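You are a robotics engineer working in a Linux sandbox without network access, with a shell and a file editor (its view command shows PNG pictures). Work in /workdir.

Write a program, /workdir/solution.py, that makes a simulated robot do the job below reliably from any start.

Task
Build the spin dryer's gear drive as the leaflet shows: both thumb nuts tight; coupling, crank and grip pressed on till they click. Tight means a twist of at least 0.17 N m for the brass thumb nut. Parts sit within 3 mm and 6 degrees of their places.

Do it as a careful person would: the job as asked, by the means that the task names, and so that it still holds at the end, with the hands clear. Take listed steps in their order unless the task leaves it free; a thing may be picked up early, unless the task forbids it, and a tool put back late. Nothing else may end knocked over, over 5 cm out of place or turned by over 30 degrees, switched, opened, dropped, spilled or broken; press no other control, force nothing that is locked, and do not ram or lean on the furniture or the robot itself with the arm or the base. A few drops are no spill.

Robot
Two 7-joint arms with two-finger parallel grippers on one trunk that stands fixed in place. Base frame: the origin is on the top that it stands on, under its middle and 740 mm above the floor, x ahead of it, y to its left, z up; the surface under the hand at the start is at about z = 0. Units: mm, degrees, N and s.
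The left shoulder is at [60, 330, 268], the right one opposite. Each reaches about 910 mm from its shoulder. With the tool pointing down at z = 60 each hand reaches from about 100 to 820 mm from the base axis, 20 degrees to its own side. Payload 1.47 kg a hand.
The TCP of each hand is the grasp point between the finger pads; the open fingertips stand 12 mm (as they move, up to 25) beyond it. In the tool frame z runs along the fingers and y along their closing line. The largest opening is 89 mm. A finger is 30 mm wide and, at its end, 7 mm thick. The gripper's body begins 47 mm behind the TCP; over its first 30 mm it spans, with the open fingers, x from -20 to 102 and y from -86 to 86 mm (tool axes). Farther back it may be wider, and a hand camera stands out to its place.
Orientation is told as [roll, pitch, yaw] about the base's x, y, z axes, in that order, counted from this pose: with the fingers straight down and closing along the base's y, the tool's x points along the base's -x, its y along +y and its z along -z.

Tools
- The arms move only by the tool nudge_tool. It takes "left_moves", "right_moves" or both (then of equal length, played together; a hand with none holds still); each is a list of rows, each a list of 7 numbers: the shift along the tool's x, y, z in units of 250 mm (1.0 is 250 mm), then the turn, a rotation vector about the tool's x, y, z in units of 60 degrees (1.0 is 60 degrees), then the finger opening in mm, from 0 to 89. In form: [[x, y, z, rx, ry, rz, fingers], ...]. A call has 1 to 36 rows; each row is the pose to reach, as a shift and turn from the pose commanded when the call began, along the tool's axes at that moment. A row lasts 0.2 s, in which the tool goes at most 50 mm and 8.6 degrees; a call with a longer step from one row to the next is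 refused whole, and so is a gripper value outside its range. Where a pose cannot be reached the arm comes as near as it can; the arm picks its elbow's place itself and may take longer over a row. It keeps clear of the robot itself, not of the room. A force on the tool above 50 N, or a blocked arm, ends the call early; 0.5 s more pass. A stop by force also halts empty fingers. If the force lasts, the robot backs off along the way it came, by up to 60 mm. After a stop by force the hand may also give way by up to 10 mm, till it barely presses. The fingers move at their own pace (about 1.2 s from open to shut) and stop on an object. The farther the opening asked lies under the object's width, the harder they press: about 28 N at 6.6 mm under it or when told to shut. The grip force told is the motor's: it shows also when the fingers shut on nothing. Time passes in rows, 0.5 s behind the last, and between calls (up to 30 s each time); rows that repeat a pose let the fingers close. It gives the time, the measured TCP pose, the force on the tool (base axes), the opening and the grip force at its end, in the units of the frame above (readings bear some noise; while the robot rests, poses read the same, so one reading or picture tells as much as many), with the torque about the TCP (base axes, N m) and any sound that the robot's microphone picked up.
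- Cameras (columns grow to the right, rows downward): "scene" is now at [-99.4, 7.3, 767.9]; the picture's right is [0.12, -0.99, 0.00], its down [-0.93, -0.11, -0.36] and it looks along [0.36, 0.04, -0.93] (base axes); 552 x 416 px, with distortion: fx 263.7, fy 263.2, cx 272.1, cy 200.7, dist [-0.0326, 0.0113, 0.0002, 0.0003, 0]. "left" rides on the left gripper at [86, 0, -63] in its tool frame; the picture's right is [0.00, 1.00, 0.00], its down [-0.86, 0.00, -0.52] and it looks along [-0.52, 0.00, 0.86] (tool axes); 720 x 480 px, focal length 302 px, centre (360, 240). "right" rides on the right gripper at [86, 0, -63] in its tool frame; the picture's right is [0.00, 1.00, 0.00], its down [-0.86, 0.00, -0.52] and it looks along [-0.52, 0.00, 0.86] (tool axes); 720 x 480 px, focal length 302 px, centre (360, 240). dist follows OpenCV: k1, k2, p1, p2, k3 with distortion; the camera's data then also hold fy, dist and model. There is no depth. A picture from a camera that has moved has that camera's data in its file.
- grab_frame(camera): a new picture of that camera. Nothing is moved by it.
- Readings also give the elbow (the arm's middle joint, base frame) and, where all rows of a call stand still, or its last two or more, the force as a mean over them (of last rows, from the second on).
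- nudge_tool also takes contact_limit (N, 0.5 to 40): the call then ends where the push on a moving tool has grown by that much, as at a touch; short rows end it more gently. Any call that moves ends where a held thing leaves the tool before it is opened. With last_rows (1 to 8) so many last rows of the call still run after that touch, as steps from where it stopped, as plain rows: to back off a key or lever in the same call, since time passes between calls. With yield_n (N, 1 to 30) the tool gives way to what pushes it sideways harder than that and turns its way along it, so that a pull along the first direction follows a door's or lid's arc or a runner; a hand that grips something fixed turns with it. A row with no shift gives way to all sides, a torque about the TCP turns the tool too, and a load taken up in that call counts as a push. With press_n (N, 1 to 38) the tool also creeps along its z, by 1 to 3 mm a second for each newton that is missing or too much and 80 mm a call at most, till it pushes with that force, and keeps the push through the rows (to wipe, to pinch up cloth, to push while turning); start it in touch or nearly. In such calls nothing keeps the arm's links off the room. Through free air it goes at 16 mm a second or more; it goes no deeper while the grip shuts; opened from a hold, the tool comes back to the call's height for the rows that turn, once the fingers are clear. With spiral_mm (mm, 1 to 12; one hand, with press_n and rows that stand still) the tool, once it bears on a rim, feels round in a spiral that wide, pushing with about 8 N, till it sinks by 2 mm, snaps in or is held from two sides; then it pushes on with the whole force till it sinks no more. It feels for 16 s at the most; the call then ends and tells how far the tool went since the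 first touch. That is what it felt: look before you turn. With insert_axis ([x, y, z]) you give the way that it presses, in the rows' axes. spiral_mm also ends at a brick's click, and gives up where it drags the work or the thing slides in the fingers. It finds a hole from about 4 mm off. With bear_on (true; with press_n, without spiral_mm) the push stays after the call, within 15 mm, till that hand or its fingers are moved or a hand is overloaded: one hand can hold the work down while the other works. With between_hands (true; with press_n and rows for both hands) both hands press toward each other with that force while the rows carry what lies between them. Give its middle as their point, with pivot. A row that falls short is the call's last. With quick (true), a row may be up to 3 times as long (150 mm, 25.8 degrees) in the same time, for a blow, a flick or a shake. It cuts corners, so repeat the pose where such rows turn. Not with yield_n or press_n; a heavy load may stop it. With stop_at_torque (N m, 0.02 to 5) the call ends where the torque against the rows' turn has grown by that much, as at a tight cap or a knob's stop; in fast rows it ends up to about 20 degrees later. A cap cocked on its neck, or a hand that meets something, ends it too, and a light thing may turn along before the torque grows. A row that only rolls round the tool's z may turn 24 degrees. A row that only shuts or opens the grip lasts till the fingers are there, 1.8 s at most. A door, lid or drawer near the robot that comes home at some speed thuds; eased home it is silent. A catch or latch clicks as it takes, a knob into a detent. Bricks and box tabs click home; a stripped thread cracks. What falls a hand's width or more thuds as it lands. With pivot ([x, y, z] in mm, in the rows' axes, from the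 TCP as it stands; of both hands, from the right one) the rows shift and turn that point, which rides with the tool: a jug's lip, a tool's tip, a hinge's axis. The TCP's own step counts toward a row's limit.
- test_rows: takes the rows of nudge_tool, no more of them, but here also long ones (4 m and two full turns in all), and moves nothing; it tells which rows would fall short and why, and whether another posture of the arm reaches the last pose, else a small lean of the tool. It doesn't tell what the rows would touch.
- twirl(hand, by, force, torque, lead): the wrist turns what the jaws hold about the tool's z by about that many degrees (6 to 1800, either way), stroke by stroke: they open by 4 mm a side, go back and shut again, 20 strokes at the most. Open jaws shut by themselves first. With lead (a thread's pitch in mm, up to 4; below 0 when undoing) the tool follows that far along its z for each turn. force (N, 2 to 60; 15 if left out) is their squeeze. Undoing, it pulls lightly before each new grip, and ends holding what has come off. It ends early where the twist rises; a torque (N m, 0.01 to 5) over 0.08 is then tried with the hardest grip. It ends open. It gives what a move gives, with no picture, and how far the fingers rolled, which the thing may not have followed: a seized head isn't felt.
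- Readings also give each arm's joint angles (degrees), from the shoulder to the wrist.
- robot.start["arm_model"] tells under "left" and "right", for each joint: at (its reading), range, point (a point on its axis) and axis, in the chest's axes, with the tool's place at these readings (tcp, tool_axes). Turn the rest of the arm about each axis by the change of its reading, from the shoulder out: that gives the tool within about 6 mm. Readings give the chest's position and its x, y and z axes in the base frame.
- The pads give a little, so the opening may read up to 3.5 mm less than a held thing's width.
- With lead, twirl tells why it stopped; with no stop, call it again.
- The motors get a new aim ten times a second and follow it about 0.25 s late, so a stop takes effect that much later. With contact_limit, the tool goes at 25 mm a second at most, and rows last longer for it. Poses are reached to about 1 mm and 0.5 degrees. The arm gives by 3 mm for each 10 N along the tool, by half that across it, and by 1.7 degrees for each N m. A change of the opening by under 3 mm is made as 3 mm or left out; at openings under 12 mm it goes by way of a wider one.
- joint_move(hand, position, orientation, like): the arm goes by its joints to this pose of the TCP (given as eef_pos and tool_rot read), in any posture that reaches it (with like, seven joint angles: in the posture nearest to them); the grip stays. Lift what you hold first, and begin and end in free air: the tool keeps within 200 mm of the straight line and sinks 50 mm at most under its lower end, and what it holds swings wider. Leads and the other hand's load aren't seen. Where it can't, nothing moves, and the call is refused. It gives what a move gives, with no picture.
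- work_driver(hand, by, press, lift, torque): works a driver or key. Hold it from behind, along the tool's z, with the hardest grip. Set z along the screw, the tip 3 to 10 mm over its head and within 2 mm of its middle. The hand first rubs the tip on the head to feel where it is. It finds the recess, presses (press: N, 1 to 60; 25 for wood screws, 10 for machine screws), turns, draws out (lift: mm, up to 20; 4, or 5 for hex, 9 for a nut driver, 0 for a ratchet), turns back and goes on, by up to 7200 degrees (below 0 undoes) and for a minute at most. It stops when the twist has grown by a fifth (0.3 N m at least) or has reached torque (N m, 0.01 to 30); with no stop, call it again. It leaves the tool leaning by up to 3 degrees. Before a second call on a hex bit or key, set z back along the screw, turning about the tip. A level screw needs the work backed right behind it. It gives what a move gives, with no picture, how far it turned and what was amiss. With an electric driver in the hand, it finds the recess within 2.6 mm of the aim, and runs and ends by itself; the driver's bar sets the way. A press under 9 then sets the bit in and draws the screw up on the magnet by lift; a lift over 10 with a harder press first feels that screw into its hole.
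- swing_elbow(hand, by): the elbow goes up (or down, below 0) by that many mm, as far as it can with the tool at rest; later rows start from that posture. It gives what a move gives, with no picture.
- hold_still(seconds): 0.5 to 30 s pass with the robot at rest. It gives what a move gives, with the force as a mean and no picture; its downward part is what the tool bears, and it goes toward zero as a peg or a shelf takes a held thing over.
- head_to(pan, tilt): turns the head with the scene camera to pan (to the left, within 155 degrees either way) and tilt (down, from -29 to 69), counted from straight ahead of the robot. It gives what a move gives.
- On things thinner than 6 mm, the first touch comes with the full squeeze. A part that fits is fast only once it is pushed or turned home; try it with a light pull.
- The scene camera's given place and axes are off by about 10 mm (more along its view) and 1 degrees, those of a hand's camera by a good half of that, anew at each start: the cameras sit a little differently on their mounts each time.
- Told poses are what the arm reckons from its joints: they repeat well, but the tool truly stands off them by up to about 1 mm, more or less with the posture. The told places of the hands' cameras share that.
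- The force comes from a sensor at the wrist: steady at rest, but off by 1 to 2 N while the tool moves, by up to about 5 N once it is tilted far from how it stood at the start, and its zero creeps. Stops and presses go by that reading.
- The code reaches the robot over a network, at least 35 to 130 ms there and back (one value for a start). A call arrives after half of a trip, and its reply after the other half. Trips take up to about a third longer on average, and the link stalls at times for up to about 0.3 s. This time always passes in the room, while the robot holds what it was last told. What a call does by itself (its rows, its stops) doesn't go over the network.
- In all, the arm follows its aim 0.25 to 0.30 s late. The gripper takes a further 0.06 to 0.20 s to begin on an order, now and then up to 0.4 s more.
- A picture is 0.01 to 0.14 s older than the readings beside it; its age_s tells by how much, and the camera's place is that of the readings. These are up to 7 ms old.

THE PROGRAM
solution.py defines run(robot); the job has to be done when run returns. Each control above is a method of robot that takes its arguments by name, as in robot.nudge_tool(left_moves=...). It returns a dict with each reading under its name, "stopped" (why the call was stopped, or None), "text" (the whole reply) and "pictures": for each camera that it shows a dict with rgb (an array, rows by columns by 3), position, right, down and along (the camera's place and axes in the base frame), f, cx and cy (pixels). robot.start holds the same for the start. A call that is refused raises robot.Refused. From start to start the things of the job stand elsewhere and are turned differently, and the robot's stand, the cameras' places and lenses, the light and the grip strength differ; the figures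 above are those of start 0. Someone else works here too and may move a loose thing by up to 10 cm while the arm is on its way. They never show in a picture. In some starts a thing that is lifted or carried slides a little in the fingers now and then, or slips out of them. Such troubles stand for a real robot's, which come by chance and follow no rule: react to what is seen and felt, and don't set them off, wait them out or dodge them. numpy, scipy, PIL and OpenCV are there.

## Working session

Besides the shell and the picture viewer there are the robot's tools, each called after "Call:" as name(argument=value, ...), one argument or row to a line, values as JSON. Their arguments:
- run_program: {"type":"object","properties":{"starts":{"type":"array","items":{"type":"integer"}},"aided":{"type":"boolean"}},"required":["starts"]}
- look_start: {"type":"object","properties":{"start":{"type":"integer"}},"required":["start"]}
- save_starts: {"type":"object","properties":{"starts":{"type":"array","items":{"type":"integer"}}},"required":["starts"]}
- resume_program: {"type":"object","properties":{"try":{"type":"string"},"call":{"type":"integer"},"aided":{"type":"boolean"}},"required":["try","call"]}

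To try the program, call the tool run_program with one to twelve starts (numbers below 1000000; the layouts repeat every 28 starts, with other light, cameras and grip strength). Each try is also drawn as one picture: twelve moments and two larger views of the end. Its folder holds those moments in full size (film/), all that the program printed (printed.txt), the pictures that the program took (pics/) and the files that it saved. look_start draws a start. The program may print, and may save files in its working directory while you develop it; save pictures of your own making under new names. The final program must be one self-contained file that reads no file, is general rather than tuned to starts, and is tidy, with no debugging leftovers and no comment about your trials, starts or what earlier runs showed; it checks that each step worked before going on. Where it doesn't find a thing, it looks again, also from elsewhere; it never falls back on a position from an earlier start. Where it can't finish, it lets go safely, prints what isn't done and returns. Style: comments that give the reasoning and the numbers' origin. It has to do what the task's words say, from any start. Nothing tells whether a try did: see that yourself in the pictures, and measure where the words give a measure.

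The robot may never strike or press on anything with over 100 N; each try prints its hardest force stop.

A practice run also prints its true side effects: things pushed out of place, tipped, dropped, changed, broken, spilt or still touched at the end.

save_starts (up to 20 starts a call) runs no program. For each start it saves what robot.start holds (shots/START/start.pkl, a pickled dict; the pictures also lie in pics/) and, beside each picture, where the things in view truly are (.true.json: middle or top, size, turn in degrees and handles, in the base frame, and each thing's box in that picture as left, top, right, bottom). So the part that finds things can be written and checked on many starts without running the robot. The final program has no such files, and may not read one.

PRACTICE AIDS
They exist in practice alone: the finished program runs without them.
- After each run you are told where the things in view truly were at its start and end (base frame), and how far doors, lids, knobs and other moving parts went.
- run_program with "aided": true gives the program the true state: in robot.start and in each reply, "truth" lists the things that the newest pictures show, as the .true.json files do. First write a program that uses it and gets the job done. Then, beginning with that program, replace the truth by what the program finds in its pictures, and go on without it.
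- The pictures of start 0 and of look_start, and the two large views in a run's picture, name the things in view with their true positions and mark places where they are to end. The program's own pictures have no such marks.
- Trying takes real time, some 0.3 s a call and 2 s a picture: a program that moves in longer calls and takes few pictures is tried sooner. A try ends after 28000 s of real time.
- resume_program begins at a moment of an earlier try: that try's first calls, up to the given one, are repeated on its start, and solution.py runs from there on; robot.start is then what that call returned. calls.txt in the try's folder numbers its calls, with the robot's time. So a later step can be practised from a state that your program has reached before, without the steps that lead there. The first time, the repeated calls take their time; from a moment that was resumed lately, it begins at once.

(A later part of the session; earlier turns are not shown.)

View /workdir/dev/mont0.png

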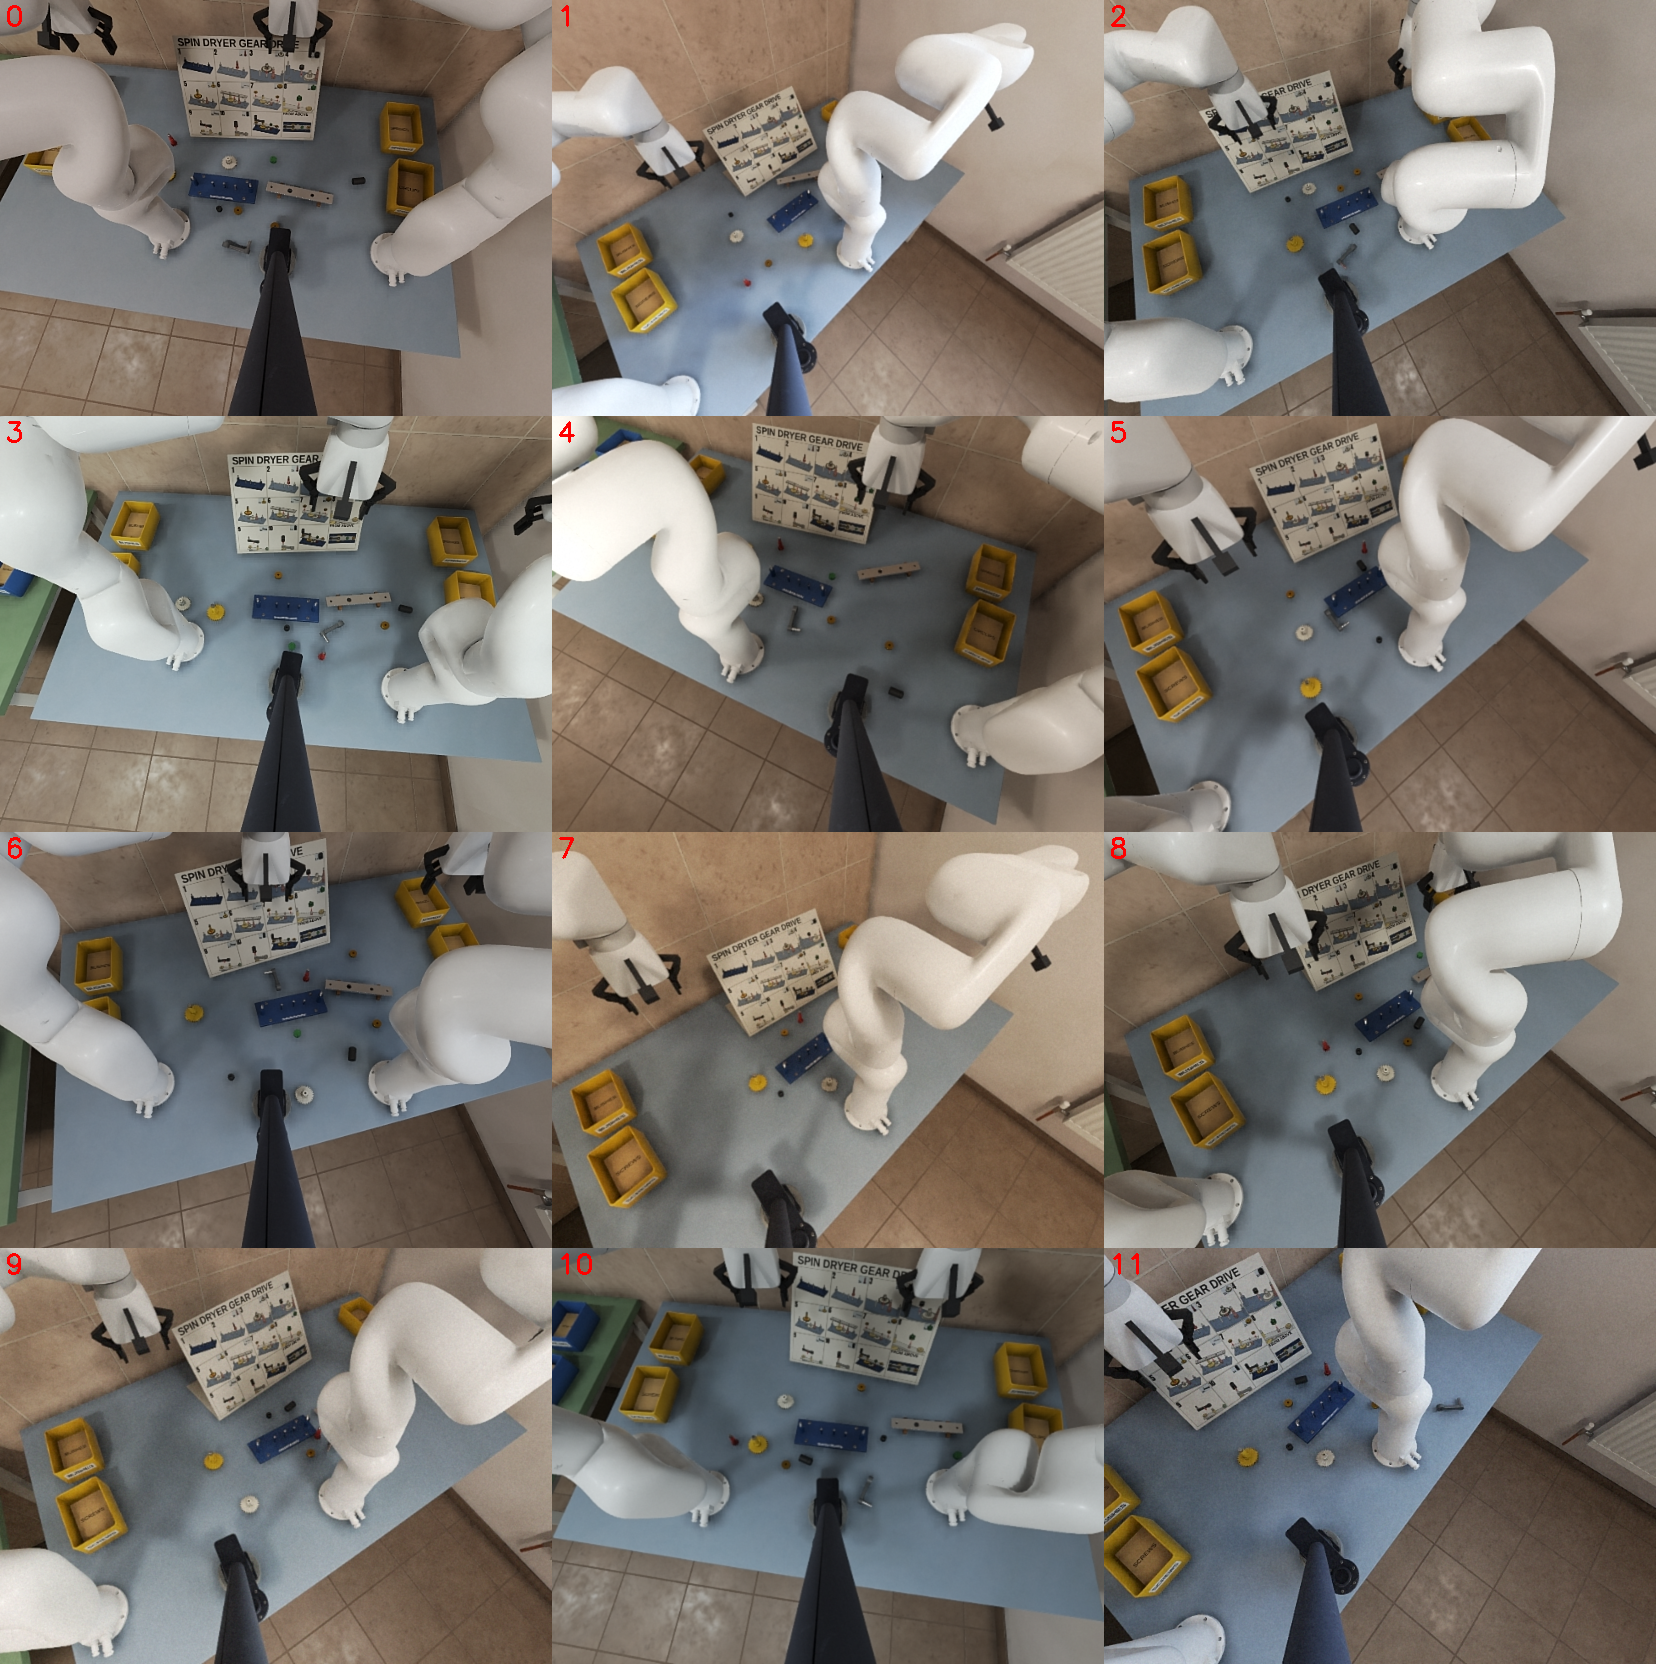

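```bash
cd /workdir && cat > dev/lib0.py <<'E'
import numpy as np, pickle, math
from scipy.spatial.transform import Rotation as Rot
from PIL import Image
R0=np.diag([-1.,1,-1])
def rpy2R(r): return Rot.from_euler('xyz',r,degrees=True).as_matrix()@R0
def R2rpy(R): return Rot.from_matrix(R@R0).as_euler('xyz',degrees=True)
class Bot:
    def __init__(s,robot):
        s.r=robot; s.last=robot.start; s.n=0
    def pose(s,h): return np.array(s.last[h+'_eef_pos'],float), rpy2R(s.last[h+'_tool_rot'])
    def rows(s,h,p,R,g,step=45,ang=8):
        p0,Ra=s.pose(h)
        d=Ra.T@(np.array(p,float)-p0); rv=Rot.from_matrix(Ra.T@R).as_rotvec(degrees=True)
        n=max(1,int(math.ceil(max(np.linalg.norm(d)/step,np.linalg.norm(rv)/ang))))
        return [[*(d*k/n/250),*(rv*k/n/60),g] for k in range(1,n+1)]
    def go(s,h,p,R,g=89,step=45,ang=8,**kw):
        rows=s.rows(h,p,R,g,step,ang)
        s.last=s.r.nudge_tool(**{h+'_moves':rows[:36]},**kw)
        q,Q=s.pose(h)
        print('go',h,np.round(p,1),np.round(R2rpy(R),1),'->',q,s.last[h+'_tool_rot'],s.last['stopped'],s.last[h+'_joint angles'],s.last['time_s'])
        return s.last
    def shot(s,cam,name):
        r=s.r.grab_frame(camera=cam)
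        pic=r['pictures'][cam]
        pickle.dump(dict(pic=pic,last={k:v for k,v in s.last.items() if k not in('pictures','arm_model')},truth=r.get('truth')),open(name+'.pkl','wb'))
        Image.fromarray(pic['rgb']).save(name+'.png')
        return r
def Rz(a): return Rot.from_euler('z',a,degrees=True).as_matrix()
CAM=np.array([86.,0,-63]); ALONG=np.array([-0.5162,0,0.8565])
def look_pose(target,dist,yaw,pitch):
    R=rpy2R([0,pitch,yaw])
    c=np.array(target,float)-dist*(R@ALONG)
    return c-R@CAM,R
E
cat > dev/ex1.py <<'E'
def run(robot):
    import os,sys,time
    print(os.getcwd(), sys.version, [m for m in dir(robot) if not m.startswith('_')])
    print(robot.start.get('truth'))
    b=Bot(robot)
    h='right'
    # leaflet
    c=np.array([499.,139,133]); yaw=5
    f=Rz(yaw)@np.array([1.,0,0]); l=Rz(yaw)@np.array([0,1.,0])
    up=f*0.45+np.array([0,0,0.89])
    c=c-f*30
    r=b.go(h,[380,24,330],rpy2R([0,0,0]))
    print(r['text'], r.keys(), r['pictures'].keys())
    k=0
    for u,v in [(-110,60),(0,60),(110,60),(110,-50),(0,-50),(-110,-50)]:
        p,R=look_pose(c+l*u+up*v,185,yaw,-25)
        b.go(h,p,R)
        r=b.shot(h,f'leaf{k}');k+=1
    print(r['text'], r.keys())
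    b.go(h,[250,24,250],rpy2R([0,0,0]))
    p,R=look_pose([205,165,0],220,0,0)
    b.go(h,p,R); b.shot(h,'base0')
E
cat dev/lib0.py dev/ex1.py > solution.py
```

```text
(no output)
```

Call:
run_program(
  starts=[0],
  aided=true,
)

```text
start 0: the program ran to its end; ended at 13 s after 16 calls; force stops 0; side effects: none; picture: runs/004_start0/film.png
truly, at the start (base frame, mm): red pinion middle [354.0, 391.0, 28.0], turned 146.0 degrees; white double gear middle [301.0, 190.0, 16.0], turned 124.0 degrees; black spacer middle [138.0, 193.0, 7.0], turned 121.0 degrees; yellow crank gear middle [235.0, 384.0, 31.0], turned 52.0 degrees; silver bridge plate middle [215.0, -46.0, 18.0], turned -96.0 degrees; brass thumb nut middle [138.0, 134.0, 7.0], turned -155.0 degrees; brass thumb nut middle [102.0, 18.0, 7.0], turned 108.0 degrees; green coupling middle [327.0, 48.0, 8.0], turned -68.0 degrees; grey crank middle [37.0, 119.0, 11.0], turned 80.0 degrees; black crank grip middle [281.0, -231.0, 11.0], turned -77.0 degrees; gear drive leaflet middle [499.0, 139.0, 133.0], turned -85.0 degrees; yellow spares bin middle [489.0, 737.0, 35.0], turned -93.0 degrees; bridge rest middle [214.0, -48.0, 7.0], turned -96.0 degrees; yellow spares bin middle [269.0, 751.0, 35.0], turned -88.0 degrees
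truly, at the end (base frame, mm): red pinion middle [354.0, 391.0, 28.0], turned 146.0 degrees; white double gear middle [301.0, 190.0, 16.0], turned 124.0 degrees; black spacer middle [138.0, 193.0, 7.0], turned 121.0 degrees; yellow crank gear middle [235.0, 384.0, 31.0], turned 52.0 degrees; silver bridge plate middle [215.0, -46.0, 18.0], turned -96.0 degrees; brass thumb nut middle [138.0, 134.0, 7.0], turned -155.0 degrees; brass thumb nut middle [102.0, 18.0, 7.0], turned 108.0 degrees; green coupling middle [327.0, 48.0, 8.0], turned -68.0 degrees; grey crank middle [37.0, 119.0, 11.0], turned 80.0 degrees; black crank grip middle [281.0, -231.0, 11.0], turned -77.0 degrees; bridge rest middle [214.0, -48.0, 7.0], turned -96.0 degrees; gear drive leaflet middle [499.0, 139.0, 133.0], turned -85.0 degrees; yellow spares bin middle [489.0, 737.0, 35.0], turned -93.0 degrees; yellow spares bin middle [269.0, 751.0, 35.0], turned -88.0 degrees
.7 329.9] [0.0, -0.2, 0.0] None [35.3, -0.6, 12.6, 100.8, 0.0, 79.6, -132.1] 1.0
time_s: 1.0
left_eef_pos: [407.4, 494.9, 324.2]
left_tool_rot: [-0.1, 0.0, 0.1]
left_force: [0.2, -0.4, 0.0]
left_wrist_torque: [0.05, 0.02, 0.0]
left_grip_width: 88.7
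left_grip_force: 0.1
left_joint angles: [-63.5, -22.1, 31.3, 119.4, 11.6, 80.0, 144.0]
left_elbow: [54.0, 256.1, 556.1]
right_eef_pos: [380.0, 23.7, 329.9]
right_tool_rot: [0.0, -0.2, 0.0]
right_force: [-0.2, -0.6, 0.3]
right_wrist_torque: [0.09, -0.02, 0.0]
right_grip_width: 88.7
right_grip_force: 0.0
right_joint angles: [35.3, -0.6, 12.6, 100.8, 0.0, 79.6, -132.1]
right_elbow: [93.1, -293.0, 562.3]
right joints allow a turn about the tool's z of: [300.0, -40.0]
chest position: [-0.1, 0.1, 268.0]
chest axes: [[1.0, 0.0, 0.0], [0.0, 1.0, 0.0], [0.0, 0.0, 1.0]]
head pan, tilt: [6.9, 69.0] dict_keys(['stopped', 'text', 'time_s', 'left_eef_pos', 'left_tool_rot', 'left_force', 'left_wrist_torque', 'left_grip_width', 'left_grip_force', 'left_joint angles', 'left_elbow', 'right_eef_pos', 'right_tool_rot', 'right_force', 'right_wrist_torque', 'right_grip_width', 'right_grip_force', 'right_joint angles', 'right_elbow', "right joints allow a turn about the tool's z of", 'chest position', 'chest axes', 'head pan, tilt', 'truth', 'pictures']) dict_keys([])
go right [456.8  24.9 268.9] [  0. -25.   5.] -> [456.6  25.9 269.6] [0.2, -24.9, 4.8] None [34.1, -2.1, 12.9, 119.2, -22.3, 45.9, -124.6] 2.4
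go right [447.3 134.5 268.9] [  0. -25.   5.] -> [446.8 134.  267.8] [-0.3, -24.9, 5.0] None [40.5, 14.0, 17.6, 99.4, -29.4, 55.1, -113.4] 3.8
go right [437.7 244.1 268.9] [  0. -25.   5.] -> [438.3 243.9 269.2] [-0.1, -24.9, 4.9] None [51.0, 34.2, 18.3, 69.9, -34.5, 67.8, -109.0] 5.3
go right [388.4 239.7 171. ] [  0. -25.   5.] -> [387.7 239.9 171.6] [0.3, -25.3, 5.3] None [52.3, 32.0, 17.7, 88.7, -39.6, 54.1, -96.9] 6.7
go right [397.9 130.2 171. ] [  0. -25.   5.] -> [397.2 130.2 170.3] [0.0, -24.9, 5.2] None [42.4, 14.7, 18.1, 114.0, -37.4, 43.0, -100.0] 8.1
go right [407.5  20.6 171. ] [  0. -25.   5.] -> [408.   19.9 171.7] [-0.1, -25.0, 4.7] None [34.5, -0.8, 15.3, 133.8, -32.7, 33.2, -109.4] 9.6
taken dict_keys(['stopped', 'text', 'taken', 'truth', 'pictures'])
go right [250  24 250] [0. 0. 0.] -> [249.8  24.  250.2] [0.3, -0.1, 0.2] None [46.6, -14.5, 13.9, 128.0, 3.8, 65.8, -121.5] 11.2
go right [177.4 165.  125.4] [0. 0. 0.] -> [177.5 164.9 124.4] [-0.3, 0.3, 0.0] None [54.9, 15.9, 22.9, 116.3, -7.7, 49.7, -97.8] 12.8
```

```bash
cd /workdir && ls -R runs/004_start0 | head -60; head -c 1500 runs/004_start0/printed.txt; cat runs/004_start0/calls.txt
```

```text
runs/004_start0:
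base0.pkl
base0.png
calls.txt
film
film.png
leaf0.pkl
leaf0.png
leaf1.pkl
leaf1.png
leaf2.pkl
leaf2.png
leaf3.pkl
leaf3.png
leaf4.pkl
leaf4.png
leaf5.pkl
leaf5.png
pics
printed.txt
solution.py

runs/004_start0/film:
00_0s.png
01_0s.png
02_5s.png
03_5s.png
04_5s.png
05_5s.png
06_11s.png
07_11s.png
08_11s.png
09_11s.png
10_13s.png
11_13s.png

runs/004_start0/pics:
000_left.json
000_left.png
000_right.json
000_right.png
000_scene.json
000_scene.png
003_right.json
003_right.png
005_right.json
005_right.png
008_right.json
008_right.png
010_right.json
010_right.png
012_right.json
012_right.png
014_right.json
014_right.png
018_right.json
018_right.png
/workdir/runs/004_start0 3.13.15 (main, Aug  5 2026, 12:25:43) [GCC 15.3.0] ['Refused', 'start']
[{'name': 'red pinion', 'centre': [354.0, 391.0, 28.0], 'size': [21.0, 21.0, 56.0], 'yaw': 146.0, 'tilt': 0, 'foot_top_z': [0.0, 56.0]}, {'name': 'white double gear', 'centre': [301.0, 190.0, 16.0], 'size': [51.0, 51.0, 32.0], 'yaw': 124.0, 'tilt': 0, 'foot_top_z': [0.0, 32.0]}, {'name': 'black spacer', 'centre': [138.0, 193.0, 7.0], 'size': [18.0, 18.0, 13.0], 'yaw': 121.0, 'tilt': 0, 'foot_top_z': [0.0, 13.0]}, {'name': 'yellow crank gear', 'centre': [235.0, 384.0, 31.0], 'size': [57.0, 57.0, 62.0], 'yaw': 52.0, 'tilt': 0, 'foot_top_z': [0.0, 62.0]}, {'name': 'silver bridge plate', 'centre': [215.0, -46.0, 18.0], 'size': [206.0, 32.0, 7.0], 'yaw': -96.0, 'tilt': 0, 'foot_top_z': [14.0, 21.0]}, {'name': 'brass thumb nut', 'centre': [138.0, 134.0, 7.0], 'size': [25.0, 24.0, 13.0], 'yaw': -155.0, 'tilt': 0, 'foot_top_z': [0.0, 13.0]}, {'name': 'brass thumb nut', 'centre': [102.0, 18.0, 7.0], 'size': [25.0, 24.0, 13.0], 'yaw': 108.0, 'tilt': 0, 'foot_top_z': [0.0, 13.0]}, {'name': 'green coupling', 'centre': [327.0, 48.0, 8.0], 'size': [22.0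, 22.0, 16.0], 'yaw': -68.0, 'tilt': 0, 'foot_top_z': [0.0, 16.0]}, {'name': 'grey crank', 'centre': [37.0, 119.0, 11.0], 'size': [82.0, 25.0, 38.0], 'yaw': 80.0, 'tilt': 90, 'foot_top_z': [-4.0, 26.0]}, {'name': 'black crank grip', 'centre': [281.0, -231.0, 11.0], 'size': [22.0, 22.0, 38.0], 'yaw': -77.0, 'tilt': 90, 'foot_top_z': [0.0, 22.0]}, 1 1.0 s nudge_tool
2 2.4 s nudge_tool
3 2.4 s grab_frame
4 3.8 s nudge_tool
5 3.9 s grab_frame
6 5.3 s nudge_tool
7 5.3 s grab_frame
8 6.7 s nudge_tool
9 6.8 s grab_frame
10 8.1 s nudge_tool
11 8.2 s grab_frame
12 9.6 s nudge_tool
13 9.6 s grab_frame
14 11.2 s nudge_tool
15 12.8 s nudge_tool
16 12.9 s grab_frame
```

```bash
cd /workdir && python3 -c "
from PIL import Image
import numpy as np
r='runs/004_start0/'
a=[np.array(Image.open(r+f'leaf{k}.png').rotate(180)) for k in range(6)]
Image.fromarray(np.vstack([np.hstack([a[2],a[0]]),np.hstack([a[3],a[5]])])).save('dev/v.png')
Image.open(r+'base0.png').rotate(180).resize((1440,960),Image.LANCZOS).save('dev/v2.png')
"
```

```text
(no output)
```

View /workdir/dev/v.png

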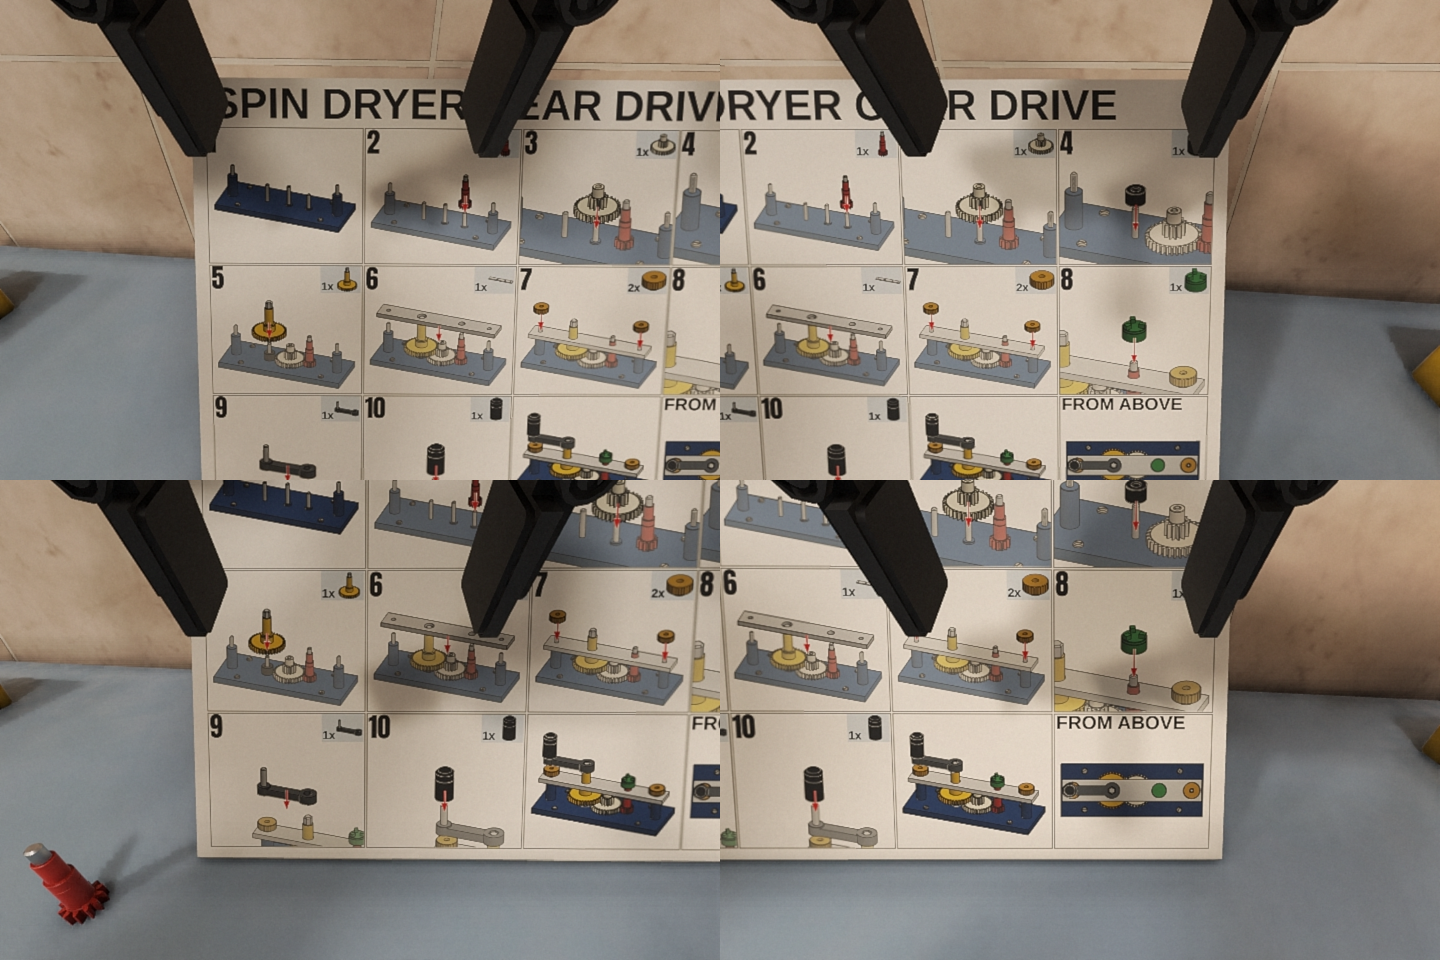

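View /workdir/dev/v2.png

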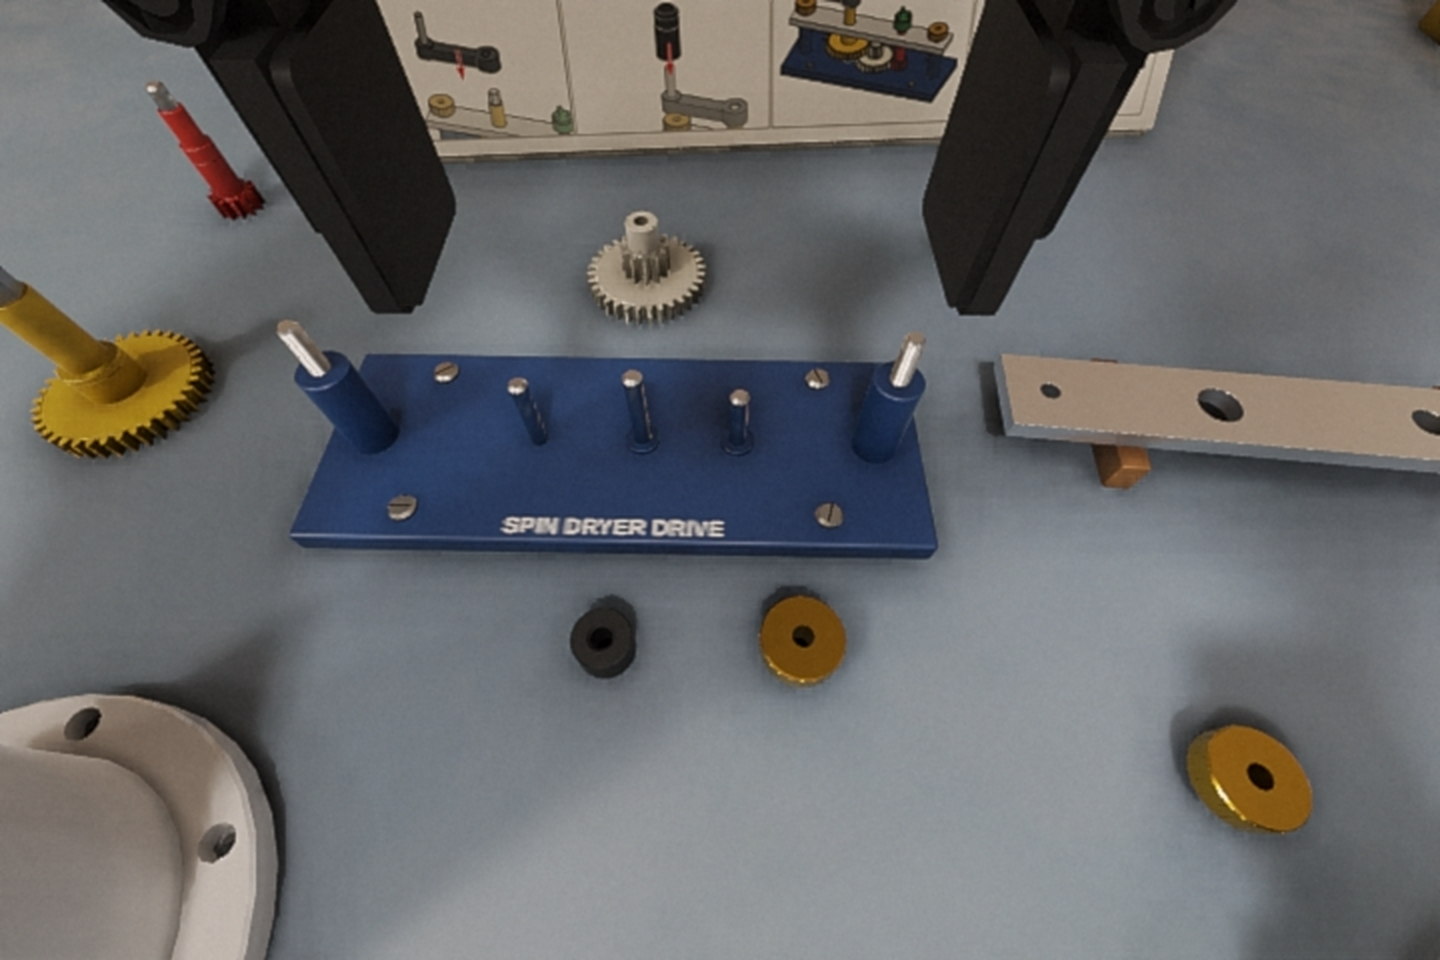

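```bash
cd /workdir && cat > dev/ex2.py <<'E'
def run(robot):
    T={}
    for t in robot.start['truth']:
        T.setdefault(t['name'],[]).append(t)
    b=Bot(robot)
    h='left'
    r=b.go(h,[400,200,330],rpy2R([0,0,0]))
    def tour(h,name,tag,views,dz=0):
        c=np.array(T[name][0]['centre'])+[0,0,dz]
        top=T[name][0]['foot_top_z'][1]
        for k,(yaw,pitch,d) in enumerate(views):
            p,R=look_pose(c,d,yaw,pitch)
            p0,Ra=b.pose(h)
            if k==0:
                b.go(h,[p0[0],p0[1],130],Ra); b.go(h,[p[0],p[1],130],R)
            b.go(h,p,R); b.shot(h,f'{tag}{k}')
    V=[(0,31,150),(0,0,125),(50,0,125),(-50,0,125)]
    tour(h,'red pinion','pin',[(0,31,150),(0,-10,125),(50,-10,125),(-50,-10,125)],dz=15)
    tour(h,'yellow crank gear','yel',[(0,31,150),(0,-10,125),(50,-10,125),(-50,-10,125)],dz=15)
    tour(h,'green coupling','cou',V)
    tour(h,'black spacer','spa',V[:2])
    tour(h,'white double gear','whi',[(-90,31,150),(-90,-10,135)])
    b.go(h,[300,450,250],rpy2R([0,0,0]))
    h='right'
    tour(h,'grey crank','cra',[(0,31,150),(0,0,135),(50,0,135),(97,-20,135),(-40,0,135)])
    tour(h,'brass thumb nut','nut',V[:2])
    tour(h,'silver bridge plate','bri',[(30,31,170),(30,0,170)])
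    tour(h,'black crank grip','gri',[(0,31,150),(0,0,135),(85,-10,135)])
E
cat dev/lib0.py dev/ex2.py > solution.py
```

```text
(no output)
```

Call:
run_program(
  starts=[4],
  aided=true,
)

```text
start 4: the program ran to its end; ended at 96 s after 76 calls; force stops 0; side effects: none; picture: runs/005_start4/film.png
truly, at the start (base frame, mm): red pinion middle [446.0, 369.0, 28.0], turned 42.0 degrees; white double gear middle [231.0, 366.0, 16.0], turned 25.0 degrees; black spacer middle [290.0, 500.0, 7.0], turned 34.0 degrees; yellow crank gear middle [400.0, 487.0, 31.0], turned -23.0 degrees; silver bridge plate middle [463.0, -4.0, 18.0], turned -60.0 degrees; brass thumb nut middle [238.0, 120.0, 7.0], turned 34.0 degrees; brass thumb nut middle [214.0, -64.0, 7.0], turned 106.0 degrees; green coupling middle [389.0, 166.0, 8.0], turned 68.0 degrees; grey crank middle [206.0, 218.0, 11.0], turned 7.0 degrees; black crank grip middle [87.0, -112.0, 11.0], turned -95.0 degrees; yellow spares bin middle [425.0, 812.0, 35.0], turned -93.0 degrees; bridge rest middle [464.0, -6.0, 7.0], turned -60.0 degrees; gear drive leaflet middle [640.0, 313.0, 133.0], turned -87.0 degrees
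truly, at the end (base frame, mm): red pinion middle [446.0, 369.0, 28.0], turned 42.0 degrees; white double gear middle [231.0, 366.0, 16.0], turned 25.0 degrees; black spacer middle [290.0, 500.0, 7.0], turned 34.0 degrees; yellow crank gear middle [400.0, 487.0, 31.0], turned -23.0 degrees; silver bridge plate middle [463.0, -4.0, 18.0], turned -60.0 degrees; brass thumb nut middle [238.0, 120.0, 7.0], turned 34.0 degrees; brass thumb nut middle [214.0, -64.0, 7.0], turned 106.0 degrees; green coupling middle [389.0, 166.0, 8.0], turned 68.0 degrees; grey crank middle [206.0, 218.0, 11.0], turned 7.0 degrees; black crank grip middle [87.0, -112.0, 11.0], turned -95.0 degrees; yellow spares bin middle [326.0, -314.0, 35.0], turned -101.0 degrees; bridge rest middle [464.0, -6.0, 7.0], turned -60.0 degrees; gear drive leaflet middle [640.0, 313.0, 133.0], turned -87.0 degrees; yellow spares bin middle [425.0, 812.0, 35.0], turned -93.0 degrees
0.1, 31.3, -0.1] None [48.6, 45.0, 17.2, 83.8, 16.6, 68.6, -125.6] 60.2
go right [222.3 218.   63.6] [0. 0. 0.] -> [222.9 217.4  63.3] [0.2, -0.1, -0.1] None [68.7, 30.8, 5.4, 103.5, -3.9, 45.6, -103.9] 61.9
go right [216.5 230.5  63.6] [ 0.  0. 50.] -> [216.1 231.7  64.2] [0.0, -0.1, 50.3] None [62.1, 33.6, 14.3, 99.9, -10.8, 47.8, -148.9] 64.2
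go right [206.3 215.3  66. ] [ -0. -20.  97.] -> [206.2 214.7  66. ] [-0.2, -19.9, 97.3] None [22.9, 35.3, 49.7, 121.1, -43.8, 22.2, -175.3] 66.5
go right [218.5 207.5  63.6] [  0.   0. -40.] -> [218.2 207.5  63.4] [-0.2, 0.1, -40.5] None [52.1, 31.5, 24.0, 105.6, -16.8, 46.6, -54.8] 71.0
go right [218.2 207.5 130. ] [ -0.2   0.1 -40.5] -> [218.6 207.2 130.3] [-0.2, 0.1, -40.5] None [50.2, 25.3, 26.6, 103.0, -13.4, 55.0, -57.1] 72.3
go right [279.1 120.  130. ] [ 0. 31.  0.] -> [279.3 120.  129.6] [0.7, 31.1, 0.5] None [21.4, 30.9, 37.9, 101.3, 8.3, 70.7, -126.4] 74.3
go right [279.1 120.   58.7] [ 0. 31.  0.] -> [279.2 120.4  58.4] [-0.7, 31.0, -0.6] None [23.9, 38.2, 35.3, 102.9, 4.7, 63.0, -126.1] 75.3
go right [259.5 120.   51.1] [0. 0. 0.] -> [259.3 119.1  51.2] [0.1, 0.2, 0.2] None [38.7, 22.3, 27.7, 123.1, -16.3, 38.1, -102.6] 77.2
go right [259.3 119.1 130. ] [0.1 0.2 0.2] -> [258.8 119.4 130.2] [0.2, -0.1, 0.1] None [35.3, 12.7, 32.1, 120.7, -9.0, 48.6, -107.5] 78.4
go right [498.5  16.5 130. ] [ 0. 31. 30.] -> [498.1  17.7 130.8] [-0.1, 31.1, 29.9] None [26.1, 56.7, 23.5, 49.9, -12.4, 106.8, -165.3] 81.1
go right [498.5  16.5  89.7] [ 0. 31. 30.] -> [500.   15.8  88.7] [-0.1, 31.2, 29.9] None [25.2, 58.5, 23.3, 53.7, -13.1, 101.4, -165.5] 82.7
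go right [461.5  -4.9 100.6] [ 0.  0. 30.] -> [460.8  -4.8 100.7] [0.3, -0.3, 30.5] None [11.3, 20.3, 29.3, 116.2, -13.3, 46.4, -162.2] 84.4
go right [460.8  -4.8 130. ] [ 0.3 -0.3 30.5] -> [461.1  -5.3 129.8] [0.3, -0.2, 30.5] None [10.3, 17.4, 30.5, 114.7, -11.0, 50.6, -163.8] 85.5
go right [ 128.1 -112.   130. ] [ 0. 31.  0.] -> [ 127.1 -110.3  129. ] [-0.1, 30.8, -0.4] None [18.8, -28.6, 31.6, 157.7, 36.7, 75.7, -153.9] 87.7
go right [ 128.1 -112.    62.7] [ 0. 31.  0.] -> [ 127.9 -112.4   63.4] [-0.2, 31.2, -0.2] None [18.1, -14.6, 35.4, 161.1, 38.2, 59.2, -157.0] 88.8
go right [ 103.3 -112.    63.6] [0. 0. 0.] -> [ 104.  -112.2   63.8] [0.0, -0.2, 0.1] None [51.7, -38.7, 38.2, 175.8, 35.0, 42.0, -124.4] 91.0
go right [  87.6 -105.1   65.7] [  0. -10.  85.] -> [  87.1 -104.4   65.6] [0.0, -10.1, 85.4] None [124.2, -69.8, -68.1, 179.1, -74.8, 62.4, -139.2] 95.7
```

```bash
cd /workdir && cat > dev/crop.py <<'E'
import sys,numpy as np
from PIL import Image
def crop(files,half=90,scale=3,cols=4,out='dev/v.png',c=(360,240),gain=1):
    a=[]
    for f in files:
        im=Image.open(f).convert('RGB').crop((c[0]-half,c[1]-half,c[0]+half,c[1]+half)).rotate(180).resize((2*half*scale,)*2,Image.BICUBIC)
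        a.append((255*(np.array(im)/255.)**(1/gain)).astype(np.uint8))
    while len(a)%cols: a.append(a[0]*0)
    Image.fromarray(np.vstack([np.hstack(a[i:i+cols]) for i in range(0,len(a),cols)])).save(out)
E
python3 -c "
import sys; sys.path.insert(0,'dev')
from crop import crop
r='runs/005_start4/'
crop([r+f'{t}{k}.png' for t in ('pin','yel') for k in range(4)],half=100,scale=2)
crop([r+f'cou{k}.png' for k in range(4)]+[r+f'{t}{k}.png' for t in ('spa','nut') for k in range(2)],half=50,scale=4,out='dev/v2.png',gain=1.4)
crop([r+f'cra{k}.png' for k in range(5)]+[r+f'gri{k}.png' for k in range(3)],half=110,scale=2,out='dev/v3.png',gain=1.5)
"
```

```text
(no output)
```

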